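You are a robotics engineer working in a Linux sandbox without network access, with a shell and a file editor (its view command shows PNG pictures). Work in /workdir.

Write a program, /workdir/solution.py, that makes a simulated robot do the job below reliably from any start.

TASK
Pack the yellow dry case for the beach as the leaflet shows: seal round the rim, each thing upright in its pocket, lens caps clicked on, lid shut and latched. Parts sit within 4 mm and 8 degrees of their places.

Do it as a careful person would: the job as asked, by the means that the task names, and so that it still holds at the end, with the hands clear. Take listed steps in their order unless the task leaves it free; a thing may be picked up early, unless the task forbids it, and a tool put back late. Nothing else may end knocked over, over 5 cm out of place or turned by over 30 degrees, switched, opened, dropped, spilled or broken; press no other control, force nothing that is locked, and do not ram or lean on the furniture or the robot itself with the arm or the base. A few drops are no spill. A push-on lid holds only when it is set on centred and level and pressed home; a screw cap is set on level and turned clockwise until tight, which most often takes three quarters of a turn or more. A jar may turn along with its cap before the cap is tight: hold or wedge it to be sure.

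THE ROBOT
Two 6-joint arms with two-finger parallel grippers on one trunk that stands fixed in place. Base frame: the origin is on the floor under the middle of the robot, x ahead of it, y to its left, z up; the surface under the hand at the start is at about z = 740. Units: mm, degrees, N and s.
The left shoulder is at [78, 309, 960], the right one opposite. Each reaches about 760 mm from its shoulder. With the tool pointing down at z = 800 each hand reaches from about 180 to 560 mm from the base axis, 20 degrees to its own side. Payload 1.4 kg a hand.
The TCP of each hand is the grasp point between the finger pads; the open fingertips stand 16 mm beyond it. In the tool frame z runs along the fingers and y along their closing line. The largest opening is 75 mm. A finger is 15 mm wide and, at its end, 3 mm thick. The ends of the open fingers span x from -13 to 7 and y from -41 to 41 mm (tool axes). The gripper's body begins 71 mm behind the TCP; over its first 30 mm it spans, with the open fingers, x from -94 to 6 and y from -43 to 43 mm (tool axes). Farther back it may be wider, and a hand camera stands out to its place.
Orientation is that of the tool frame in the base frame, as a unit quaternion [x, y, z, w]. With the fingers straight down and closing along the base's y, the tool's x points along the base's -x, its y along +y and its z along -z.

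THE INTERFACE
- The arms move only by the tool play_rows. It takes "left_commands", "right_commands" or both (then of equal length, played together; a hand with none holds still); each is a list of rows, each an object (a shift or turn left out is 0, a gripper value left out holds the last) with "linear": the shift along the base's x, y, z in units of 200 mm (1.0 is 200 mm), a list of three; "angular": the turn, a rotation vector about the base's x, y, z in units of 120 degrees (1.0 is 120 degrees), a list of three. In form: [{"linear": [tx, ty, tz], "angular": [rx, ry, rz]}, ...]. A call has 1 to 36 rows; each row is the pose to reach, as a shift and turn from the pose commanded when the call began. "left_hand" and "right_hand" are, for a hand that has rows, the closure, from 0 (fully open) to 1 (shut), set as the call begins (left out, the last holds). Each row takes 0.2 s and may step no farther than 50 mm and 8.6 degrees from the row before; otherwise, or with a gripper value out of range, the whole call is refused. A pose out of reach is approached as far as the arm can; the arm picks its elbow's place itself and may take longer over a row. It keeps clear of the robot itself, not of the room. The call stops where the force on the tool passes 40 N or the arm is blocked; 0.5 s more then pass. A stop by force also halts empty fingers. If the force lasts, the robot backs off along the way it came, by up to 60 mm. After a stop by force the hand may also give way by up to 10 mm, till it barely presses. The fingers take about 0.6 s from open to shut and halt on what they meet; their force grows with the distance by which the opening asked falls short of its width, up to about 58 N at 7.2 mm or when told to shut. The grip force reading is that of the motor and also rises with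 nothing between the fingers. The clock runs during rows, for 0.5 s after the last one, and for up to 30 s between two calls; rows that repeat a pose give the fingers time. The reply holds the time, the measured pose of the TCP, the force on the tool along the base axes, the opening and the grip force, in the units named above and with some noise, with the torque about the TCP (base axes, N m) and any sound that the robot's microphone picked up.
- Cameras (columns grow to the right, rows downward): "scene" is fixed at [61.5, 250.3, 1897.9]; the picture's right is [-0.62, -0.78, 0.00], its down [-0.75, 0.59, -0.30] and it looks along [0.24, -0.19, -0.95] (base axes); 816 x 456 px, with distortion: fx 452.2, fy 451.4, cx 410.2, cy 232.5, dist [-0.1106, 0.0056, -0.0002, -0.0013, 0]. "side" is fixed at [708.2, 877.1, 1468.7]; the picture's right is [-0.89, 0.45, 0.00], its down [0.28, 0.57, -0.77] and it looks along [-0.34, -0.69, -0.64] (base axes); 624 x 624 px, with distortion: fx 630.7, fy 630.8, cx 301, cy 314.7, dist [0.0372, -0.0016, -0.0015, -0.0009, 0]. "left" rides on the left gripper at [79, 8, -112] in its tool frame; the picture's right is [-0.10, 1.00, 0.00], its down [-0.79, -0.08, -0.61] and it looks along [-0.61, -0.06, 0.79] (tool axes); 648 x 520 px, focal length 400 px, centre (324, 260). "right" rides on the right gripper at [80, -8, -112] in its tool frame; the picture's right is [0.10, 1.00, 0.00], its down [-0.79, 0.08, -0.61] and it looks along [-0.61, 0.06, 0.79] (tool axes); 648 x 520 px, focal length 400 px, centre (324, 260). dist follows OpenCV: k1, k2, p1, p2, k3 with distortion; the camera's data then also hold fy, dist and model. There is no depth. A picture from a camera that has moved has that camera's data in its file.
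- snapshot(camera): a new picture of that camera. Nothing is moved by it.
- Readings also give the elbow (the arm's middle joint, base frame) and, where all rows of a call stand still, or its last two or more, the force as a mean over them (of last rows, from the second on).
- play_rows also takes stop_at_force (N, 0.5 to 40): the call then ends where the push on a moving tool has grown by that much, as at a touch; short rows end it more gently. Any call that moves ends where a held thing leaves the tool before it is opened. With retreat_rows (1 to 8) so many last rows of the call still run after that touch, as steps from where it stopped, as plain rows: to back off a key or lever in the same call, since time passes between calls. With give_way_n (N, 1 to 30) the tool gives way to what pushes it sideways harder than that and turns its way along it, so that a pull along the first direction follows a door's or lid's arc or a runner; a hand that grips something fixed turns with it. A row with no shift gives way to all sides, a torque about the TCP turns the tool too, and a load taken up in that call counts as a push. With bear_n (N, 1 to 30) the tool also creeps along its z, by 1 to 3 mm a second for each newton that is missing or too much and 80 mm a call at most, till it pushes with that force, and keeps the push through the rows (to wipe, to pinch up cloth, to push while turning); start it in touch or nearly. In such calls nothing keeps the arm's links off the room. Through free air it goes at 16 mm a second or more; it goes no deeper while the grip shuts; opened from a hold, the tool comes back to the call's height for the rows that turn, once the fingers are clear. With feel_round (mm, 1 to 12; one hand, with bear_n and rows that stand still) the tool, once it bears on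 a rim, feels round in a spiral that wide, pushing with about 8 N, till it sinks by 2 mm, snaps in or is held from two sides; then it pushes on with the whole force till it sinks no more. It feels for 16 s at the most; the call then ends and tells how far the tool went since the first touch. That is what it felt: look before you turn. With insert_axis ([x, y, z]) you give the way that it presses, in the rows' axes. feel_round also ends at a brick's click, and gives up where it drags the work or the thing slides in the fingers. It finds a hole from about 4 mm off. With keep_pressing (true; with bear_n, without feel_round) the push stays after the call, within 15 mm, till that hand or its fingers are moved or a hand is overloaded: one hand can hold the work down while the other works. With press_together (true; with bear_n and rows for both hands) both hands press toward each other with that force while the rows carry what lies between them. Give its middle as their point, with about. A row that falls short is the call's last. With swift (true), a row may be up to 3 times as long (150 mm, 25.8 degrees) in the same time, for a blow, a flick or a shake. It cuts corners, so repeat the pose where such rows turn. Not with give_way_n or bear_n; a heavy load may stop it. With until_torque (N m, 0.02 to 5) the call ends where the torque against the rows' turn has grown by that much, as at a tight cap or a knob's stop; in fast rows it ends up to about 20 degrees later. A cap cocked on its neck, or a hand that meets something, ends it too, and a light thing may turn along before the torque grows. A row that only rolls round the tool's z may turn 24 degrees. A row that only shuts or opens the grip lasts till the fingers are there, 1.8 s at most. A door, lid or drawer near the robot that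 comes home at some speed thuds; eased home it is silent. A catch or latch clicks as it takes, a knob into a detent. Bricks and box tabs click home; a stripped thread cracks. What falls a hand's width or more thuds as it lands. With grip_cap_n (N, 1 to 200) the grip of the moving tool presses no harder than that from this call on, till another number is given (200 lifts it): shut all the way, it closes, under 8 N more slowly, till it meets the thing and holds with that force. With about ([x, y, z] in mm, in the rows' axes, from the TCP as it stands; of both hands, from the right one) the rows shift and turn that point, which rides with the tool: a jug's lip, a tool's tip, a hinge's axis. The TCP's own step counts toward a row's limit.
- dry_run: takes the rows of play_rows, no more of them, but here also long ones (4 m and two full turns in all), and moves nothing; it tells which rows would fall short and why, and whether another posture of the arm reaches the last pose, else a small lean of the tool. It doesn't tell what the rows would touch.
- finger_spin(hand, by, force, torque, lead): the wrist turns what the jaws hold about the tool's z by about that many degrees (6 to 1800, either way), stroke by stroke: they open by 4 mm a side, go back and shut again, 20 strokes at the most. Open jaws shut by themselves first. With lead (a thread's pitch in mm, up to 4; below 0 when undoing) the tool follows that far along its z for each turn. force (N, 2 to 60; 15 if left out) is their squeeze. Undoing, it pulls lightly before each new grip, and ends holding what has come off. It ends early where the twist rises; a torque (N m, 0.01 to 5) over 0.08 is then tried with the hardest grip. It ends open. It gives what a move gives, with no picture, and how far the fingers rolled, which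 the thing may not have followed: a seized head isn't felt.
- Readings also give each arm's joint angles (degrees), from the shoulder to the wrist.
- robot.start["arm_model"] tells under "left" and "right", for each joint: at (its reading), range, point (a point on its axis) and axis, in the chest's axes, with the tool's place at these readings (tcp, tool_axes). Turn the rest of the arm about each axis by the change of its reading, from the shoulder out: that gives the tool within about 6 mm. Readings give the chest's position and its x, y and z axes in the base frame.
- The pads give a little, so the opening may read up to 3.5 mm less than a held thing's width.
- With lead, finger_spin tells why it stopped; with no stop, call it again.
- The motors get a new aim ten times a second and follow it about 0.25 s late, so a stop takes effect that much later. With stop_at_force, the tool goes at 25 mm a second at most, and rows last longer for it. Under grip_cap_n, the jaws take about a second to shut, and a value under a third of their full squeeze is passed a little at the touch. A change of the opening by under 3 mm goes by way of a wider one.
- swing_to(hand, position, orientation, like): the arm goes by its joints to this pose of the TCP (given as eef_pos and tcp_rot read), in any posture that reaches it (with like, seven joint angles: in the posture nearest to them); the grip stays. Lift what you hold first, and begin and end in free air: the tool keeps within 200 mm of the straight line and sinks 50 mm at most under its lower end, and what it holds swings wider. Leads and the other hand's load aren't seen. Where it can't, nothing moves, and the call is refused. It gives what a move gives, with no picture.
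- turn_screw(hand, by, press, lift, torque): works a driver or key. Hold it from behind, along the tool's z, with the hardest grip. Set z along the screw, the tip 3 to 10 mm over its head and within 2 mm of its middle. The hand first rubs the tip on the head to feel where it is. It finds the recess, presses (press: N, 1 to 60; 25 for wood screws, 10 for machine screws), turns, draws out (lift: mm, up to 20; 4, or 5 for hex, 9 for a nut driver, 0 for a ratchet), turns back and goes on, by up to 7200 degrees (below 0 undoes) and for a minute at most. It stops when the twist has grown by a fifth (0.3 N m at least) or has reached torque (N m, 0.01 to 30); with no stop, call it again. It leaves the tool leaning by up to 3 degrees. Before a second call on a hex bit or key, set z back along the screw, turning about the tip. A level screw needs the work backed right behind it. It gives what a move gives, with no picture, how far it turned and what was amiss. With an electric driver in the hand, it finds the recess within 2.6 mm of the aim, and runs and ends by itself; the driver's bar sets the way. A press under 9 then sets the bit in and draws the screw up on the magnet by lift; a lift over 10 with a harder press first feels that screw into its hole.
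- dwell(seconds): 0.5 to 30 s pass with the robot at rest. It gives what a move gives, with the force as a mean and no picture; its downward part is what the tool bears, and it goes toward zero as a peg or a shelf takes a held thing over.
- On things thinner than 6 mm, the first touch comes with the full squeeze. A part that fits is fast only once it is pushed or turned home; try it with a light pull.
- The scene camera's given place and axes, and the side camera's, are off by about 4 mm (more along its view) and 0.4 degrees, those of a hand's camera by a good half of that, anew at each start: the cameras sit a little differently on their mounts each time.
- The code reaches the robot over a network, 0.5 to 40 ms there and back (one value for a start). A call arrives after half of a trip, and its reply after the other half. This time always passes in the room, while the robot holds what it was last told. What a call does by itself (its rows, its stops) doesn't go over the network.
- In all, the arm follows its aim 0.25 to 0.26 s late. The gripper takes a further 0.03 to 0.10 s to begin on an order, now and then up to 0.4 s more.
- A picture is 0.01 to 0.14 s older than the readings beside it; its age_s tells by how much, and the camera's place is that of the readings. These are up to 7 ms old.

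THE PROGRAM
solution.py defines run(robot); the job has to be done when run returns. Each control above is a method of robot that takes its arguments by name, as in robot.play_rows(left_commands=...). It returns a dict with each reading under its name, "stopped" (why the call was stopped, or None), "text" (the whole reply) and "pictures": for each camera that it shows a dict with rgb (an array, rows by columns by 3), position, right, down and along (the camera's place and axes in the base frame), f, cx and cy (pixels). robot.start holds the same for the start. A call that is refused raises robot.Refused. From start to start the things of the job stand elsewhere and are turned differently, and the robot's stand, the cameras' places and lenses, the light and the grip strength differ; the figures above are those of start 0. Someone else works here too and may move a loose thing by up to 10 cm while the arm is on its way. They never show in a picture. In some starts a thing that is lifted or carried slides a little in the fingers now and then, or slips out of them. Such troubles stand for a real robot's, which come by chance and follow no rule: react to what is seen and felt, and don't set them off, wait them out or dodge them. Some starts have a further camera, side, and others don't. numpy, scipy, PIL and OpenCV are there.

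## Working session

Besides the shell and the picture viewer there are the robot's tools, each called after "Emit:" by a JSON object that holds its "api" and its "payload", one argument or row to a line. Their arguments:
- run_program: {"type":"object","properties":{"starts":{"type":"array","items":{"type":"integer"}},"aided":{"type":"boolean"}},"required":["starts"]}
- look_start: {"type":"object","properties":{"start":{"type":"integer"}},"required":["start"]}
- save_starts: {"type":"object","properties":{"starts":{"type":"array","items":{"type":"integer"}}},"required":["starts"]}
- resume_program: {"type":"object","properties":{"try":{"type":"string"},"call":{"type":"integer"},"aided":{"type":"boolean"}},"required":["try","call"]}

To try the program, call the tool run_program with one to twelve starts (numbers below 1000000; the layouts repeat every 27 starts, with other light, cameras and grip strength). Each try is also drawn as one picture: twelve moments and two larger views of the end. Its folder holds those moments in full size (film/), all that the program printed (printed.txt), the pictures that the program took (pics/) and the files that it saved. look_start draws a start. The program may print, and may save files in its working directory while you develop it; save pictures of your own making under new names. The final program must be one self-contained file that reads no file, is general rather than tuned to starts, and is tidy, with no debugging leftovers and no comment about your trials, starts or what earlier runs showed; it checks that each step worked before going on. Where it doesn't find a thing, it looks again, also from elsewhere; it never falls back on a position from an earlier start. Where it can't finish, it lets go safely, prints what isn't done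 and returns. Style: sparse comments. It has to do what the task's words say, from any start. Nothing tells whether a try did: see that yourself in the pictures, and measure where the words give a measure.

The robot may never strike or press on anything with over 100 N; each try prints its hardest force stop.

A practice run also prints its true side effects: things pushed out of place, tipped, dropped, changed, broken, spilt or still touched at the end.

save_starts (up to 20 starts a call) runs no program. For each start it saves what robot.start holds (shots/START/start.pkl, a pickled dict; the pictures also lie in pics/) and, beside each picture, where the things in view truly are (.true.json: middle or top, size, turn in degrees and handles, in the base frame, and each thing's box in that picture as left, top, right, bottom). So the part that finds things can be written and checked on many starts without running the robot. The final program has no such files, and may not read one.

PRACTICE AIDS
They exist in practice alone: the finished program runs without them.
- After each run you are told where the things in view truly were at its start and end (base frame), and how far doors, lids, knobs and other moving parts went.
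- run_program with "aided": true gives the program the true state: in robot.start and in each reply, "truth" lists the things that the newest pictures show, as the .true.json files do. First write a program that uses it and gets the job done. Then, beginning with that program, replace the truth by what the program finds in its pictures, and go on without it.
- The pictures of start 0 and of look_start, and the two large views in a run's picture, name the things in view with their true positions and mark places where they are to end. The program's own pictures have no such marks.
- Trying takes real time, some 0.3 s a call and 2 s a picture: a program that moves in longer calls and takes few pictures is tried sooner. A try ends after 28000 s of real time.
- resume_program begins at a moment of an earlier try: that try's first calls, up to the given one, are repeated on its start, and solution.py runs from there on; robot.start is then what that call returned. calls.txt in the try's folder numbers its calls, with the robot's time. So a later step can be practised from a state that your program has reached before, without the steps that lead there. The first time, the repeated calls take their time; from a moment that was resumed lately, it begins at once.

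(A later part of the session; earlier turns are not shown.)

View /workdir/v4032.png

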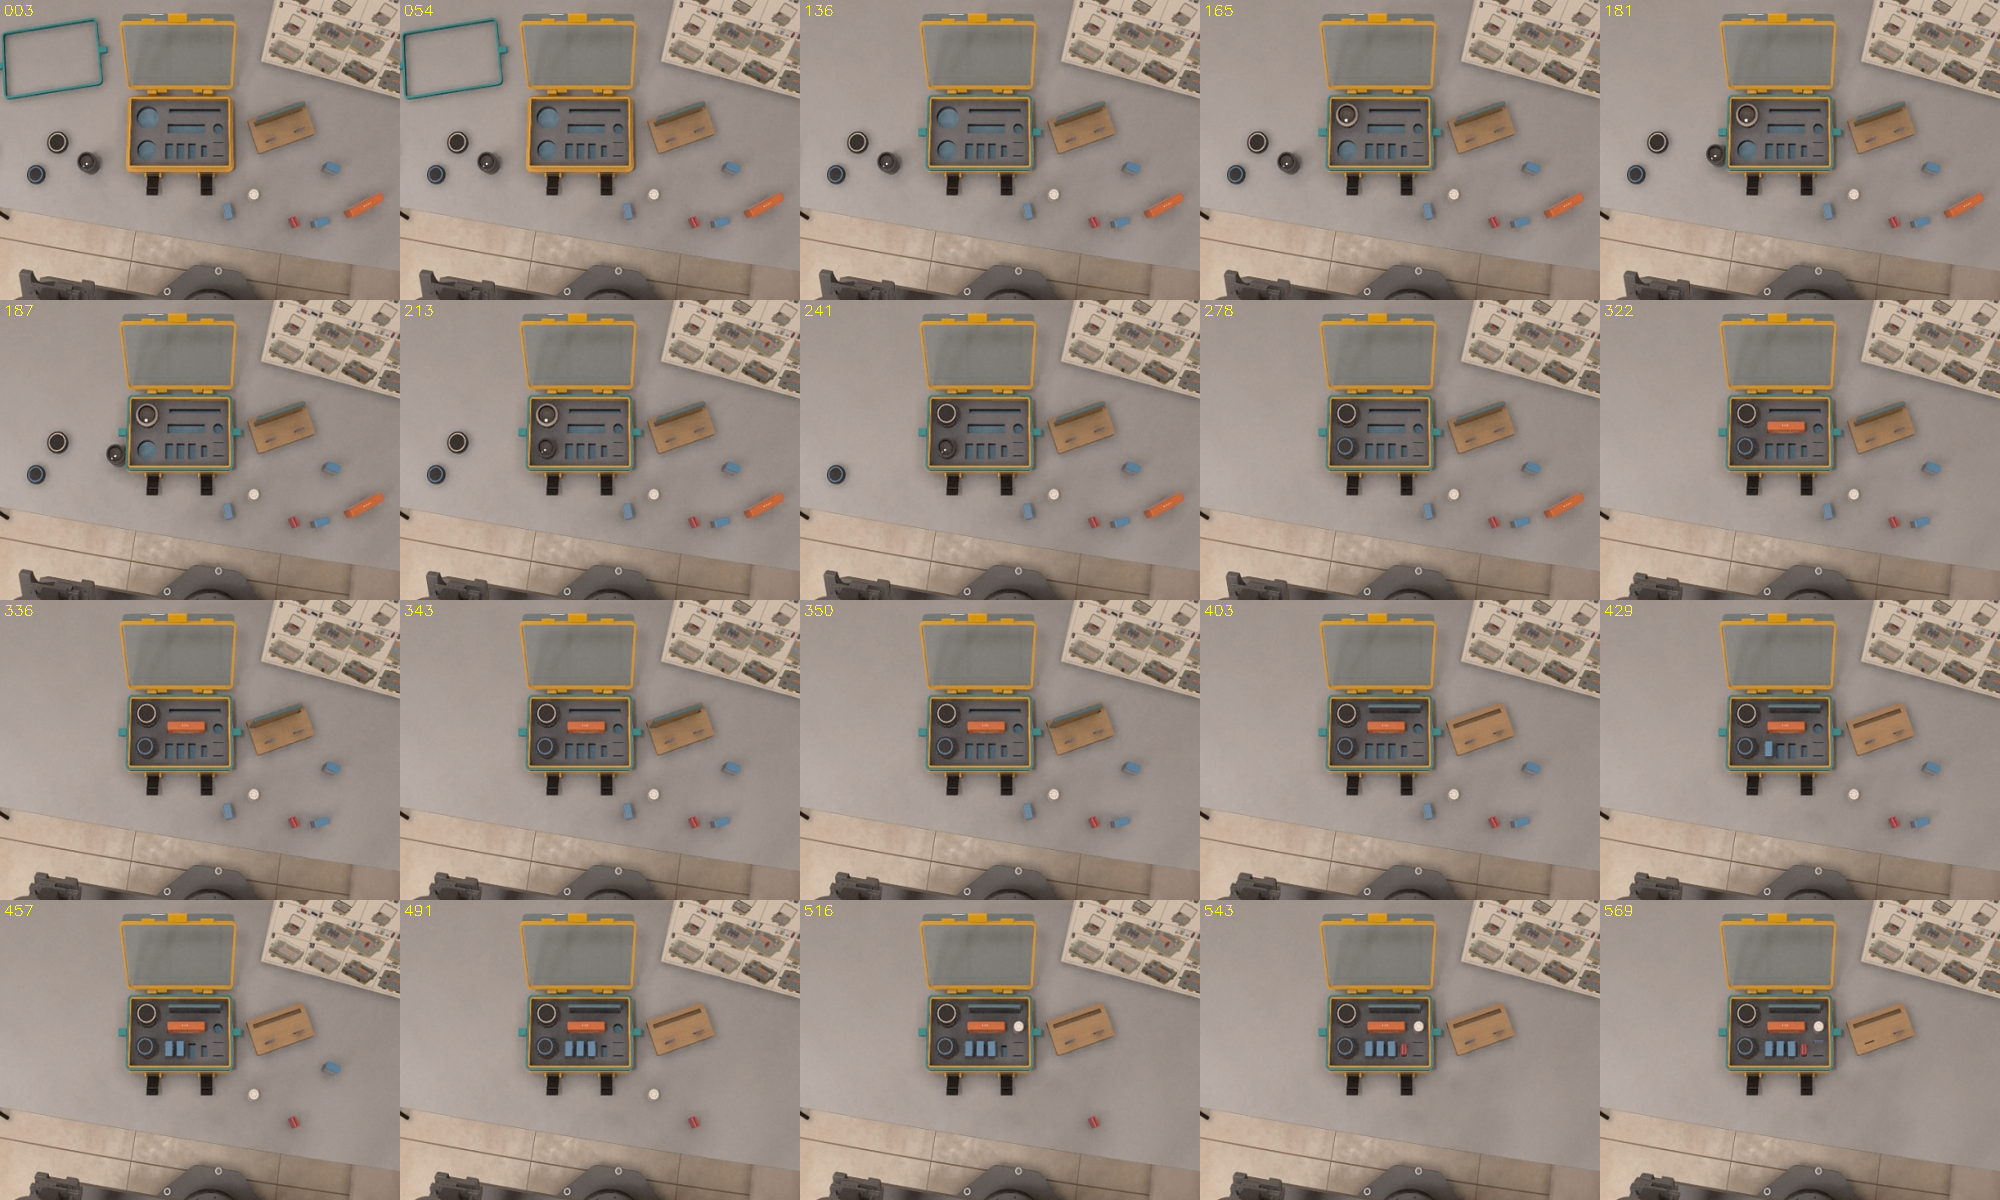

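View /workdir/v4024.png

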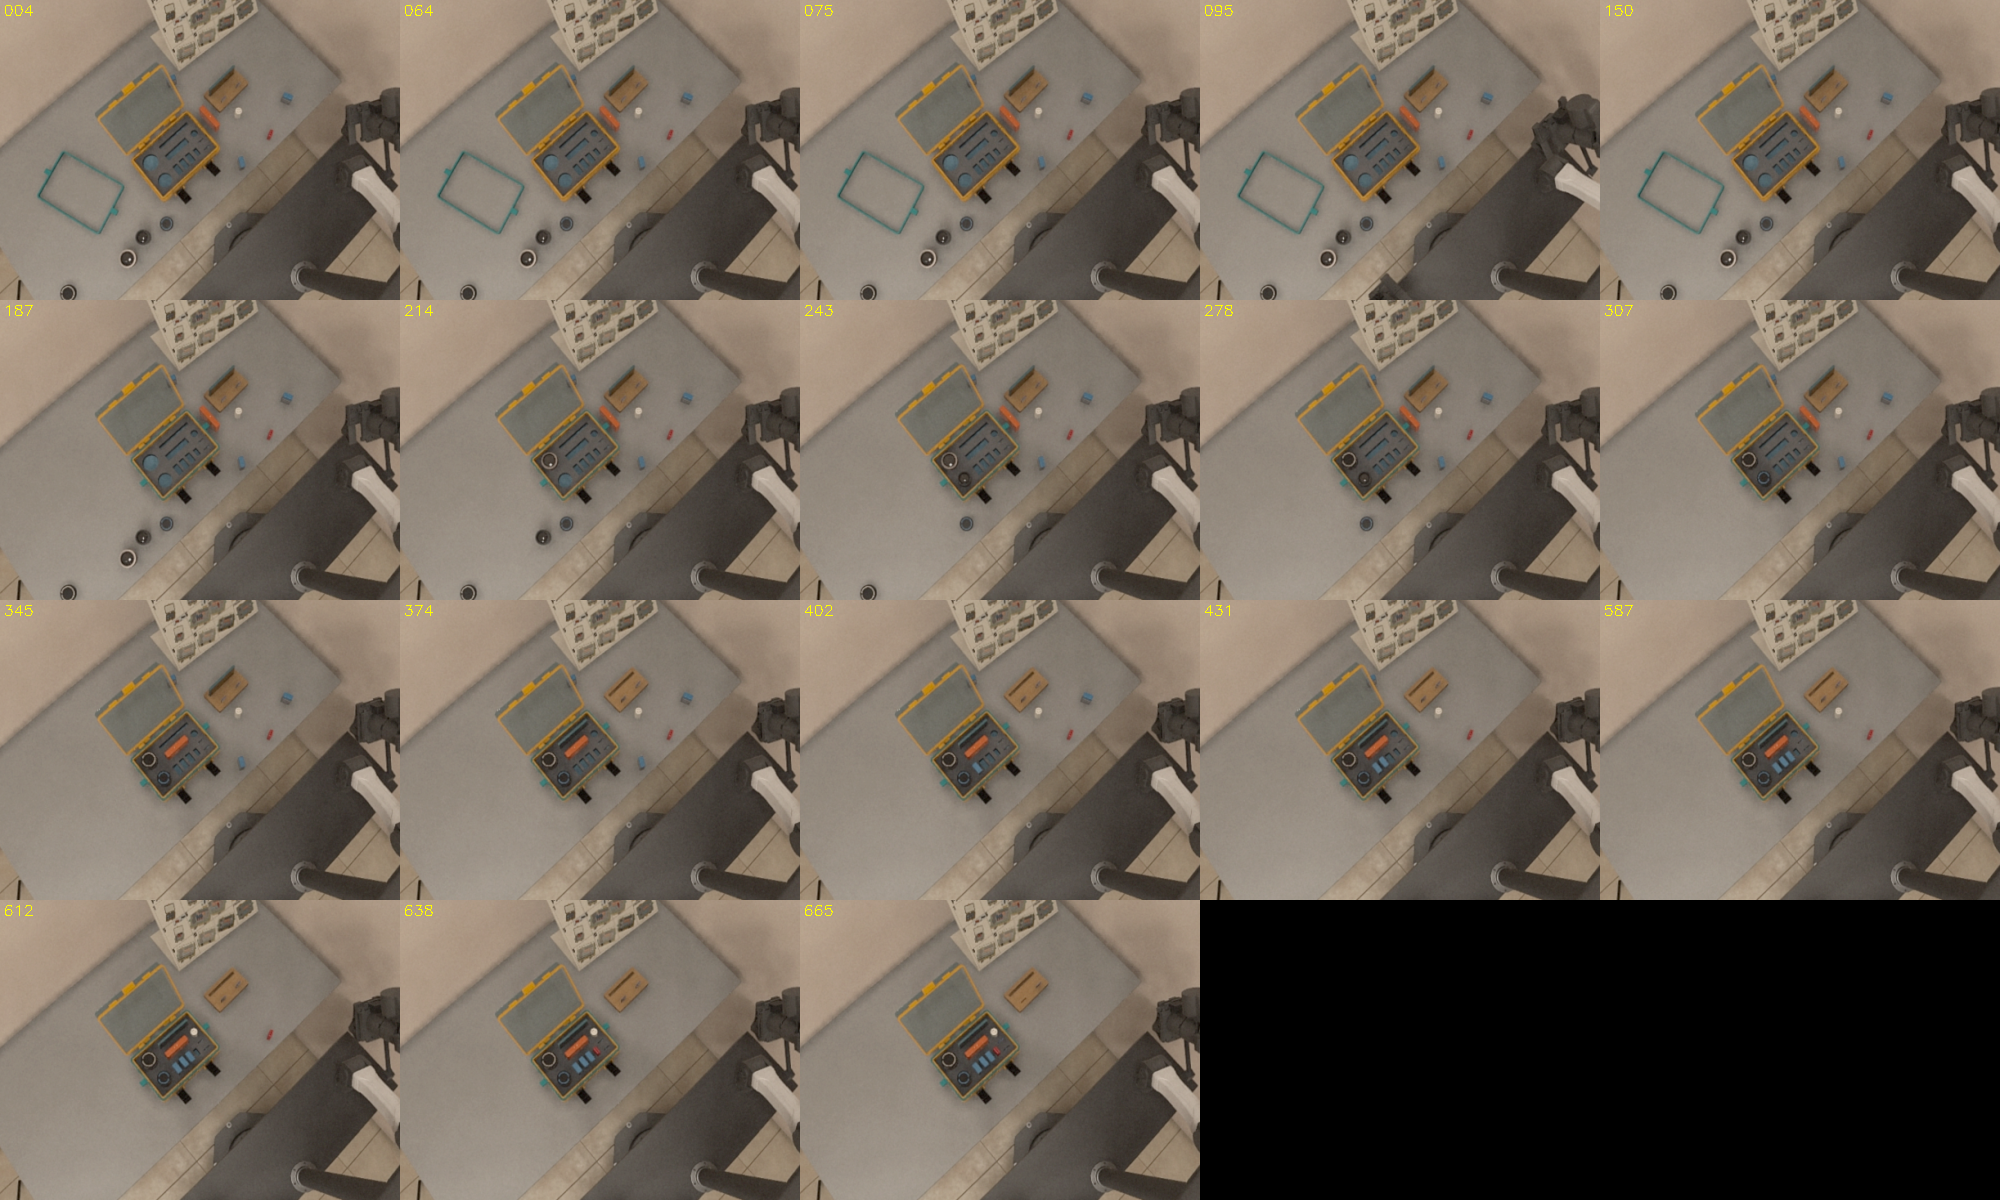

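View /workdir/v4043.png

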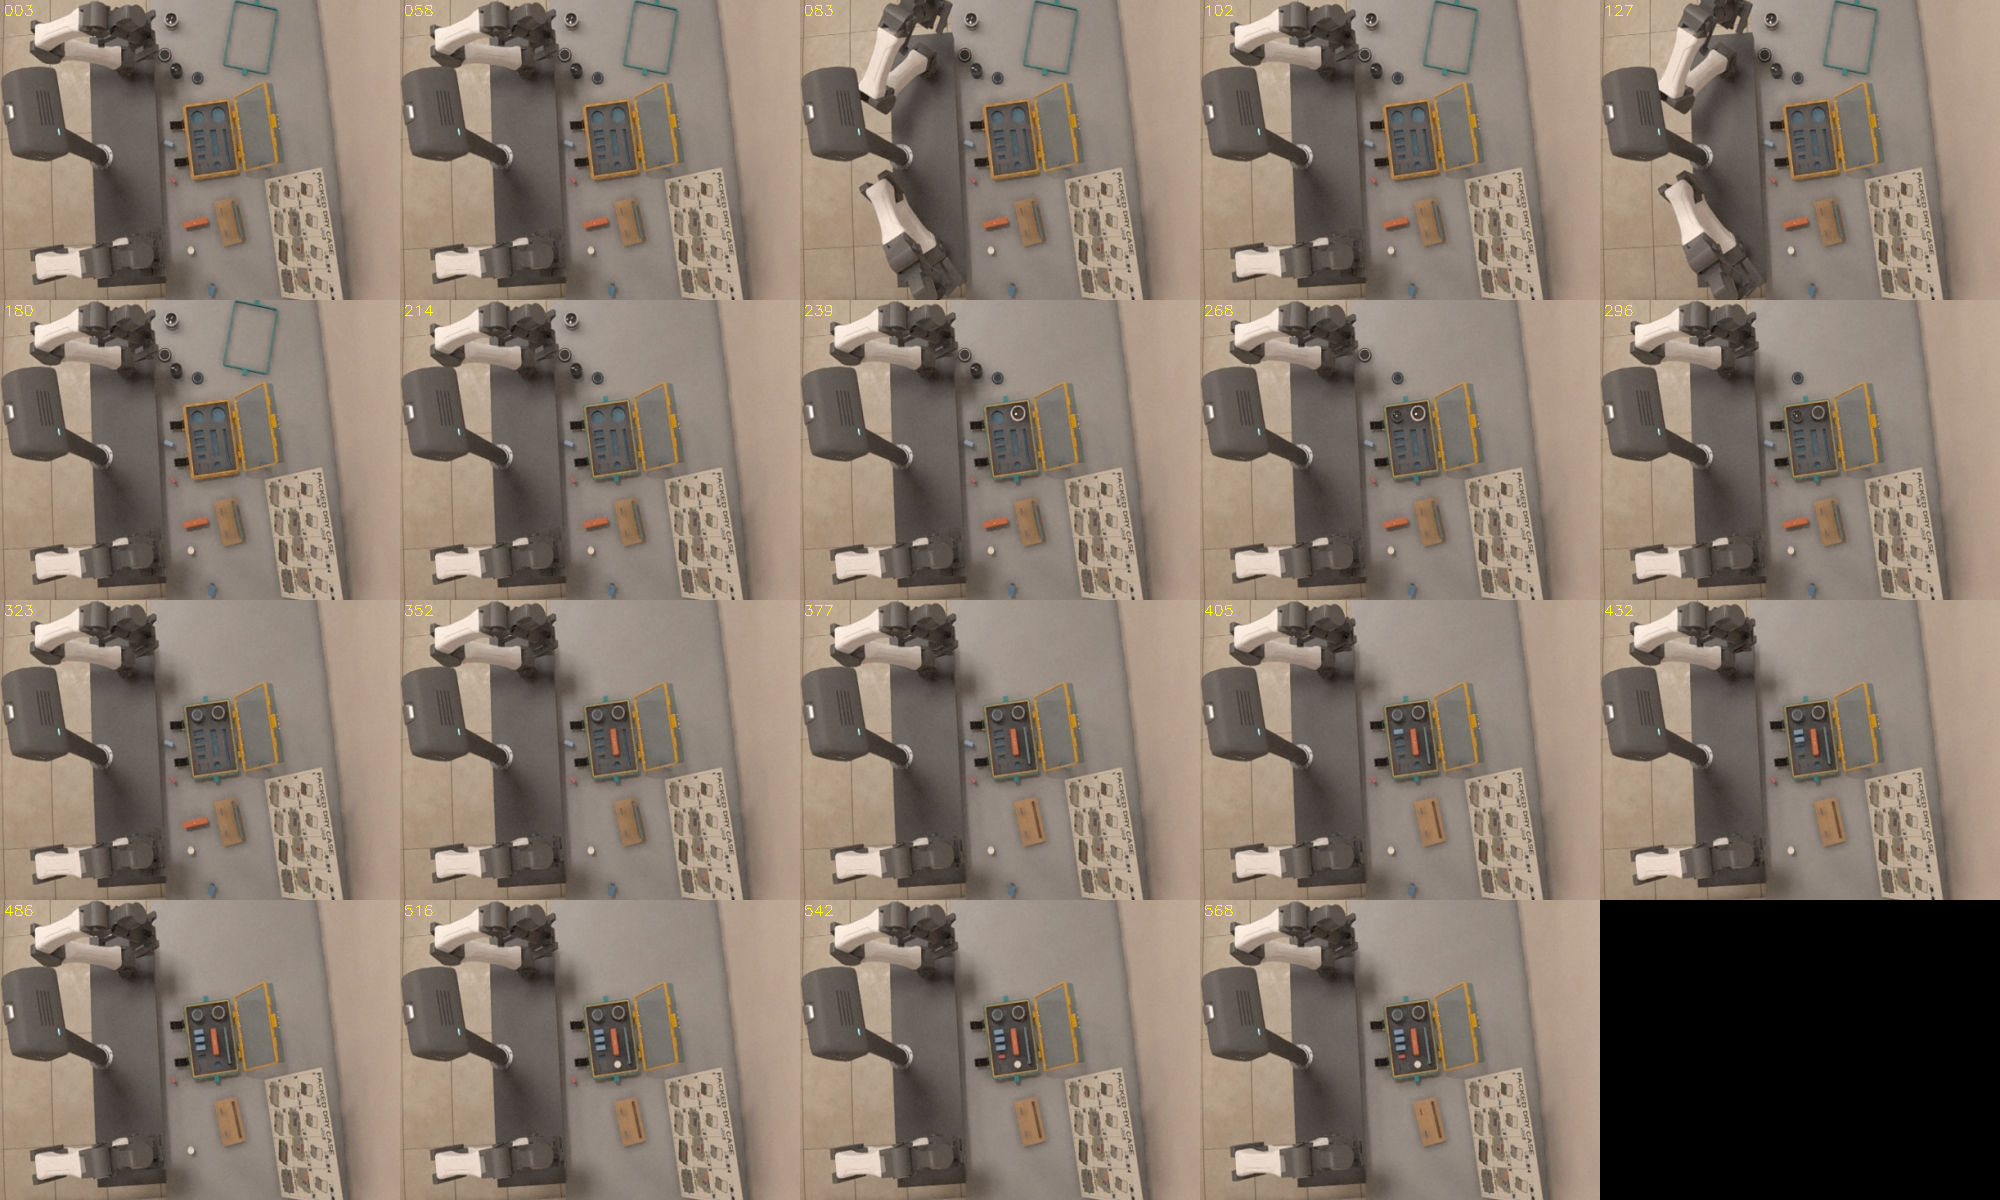

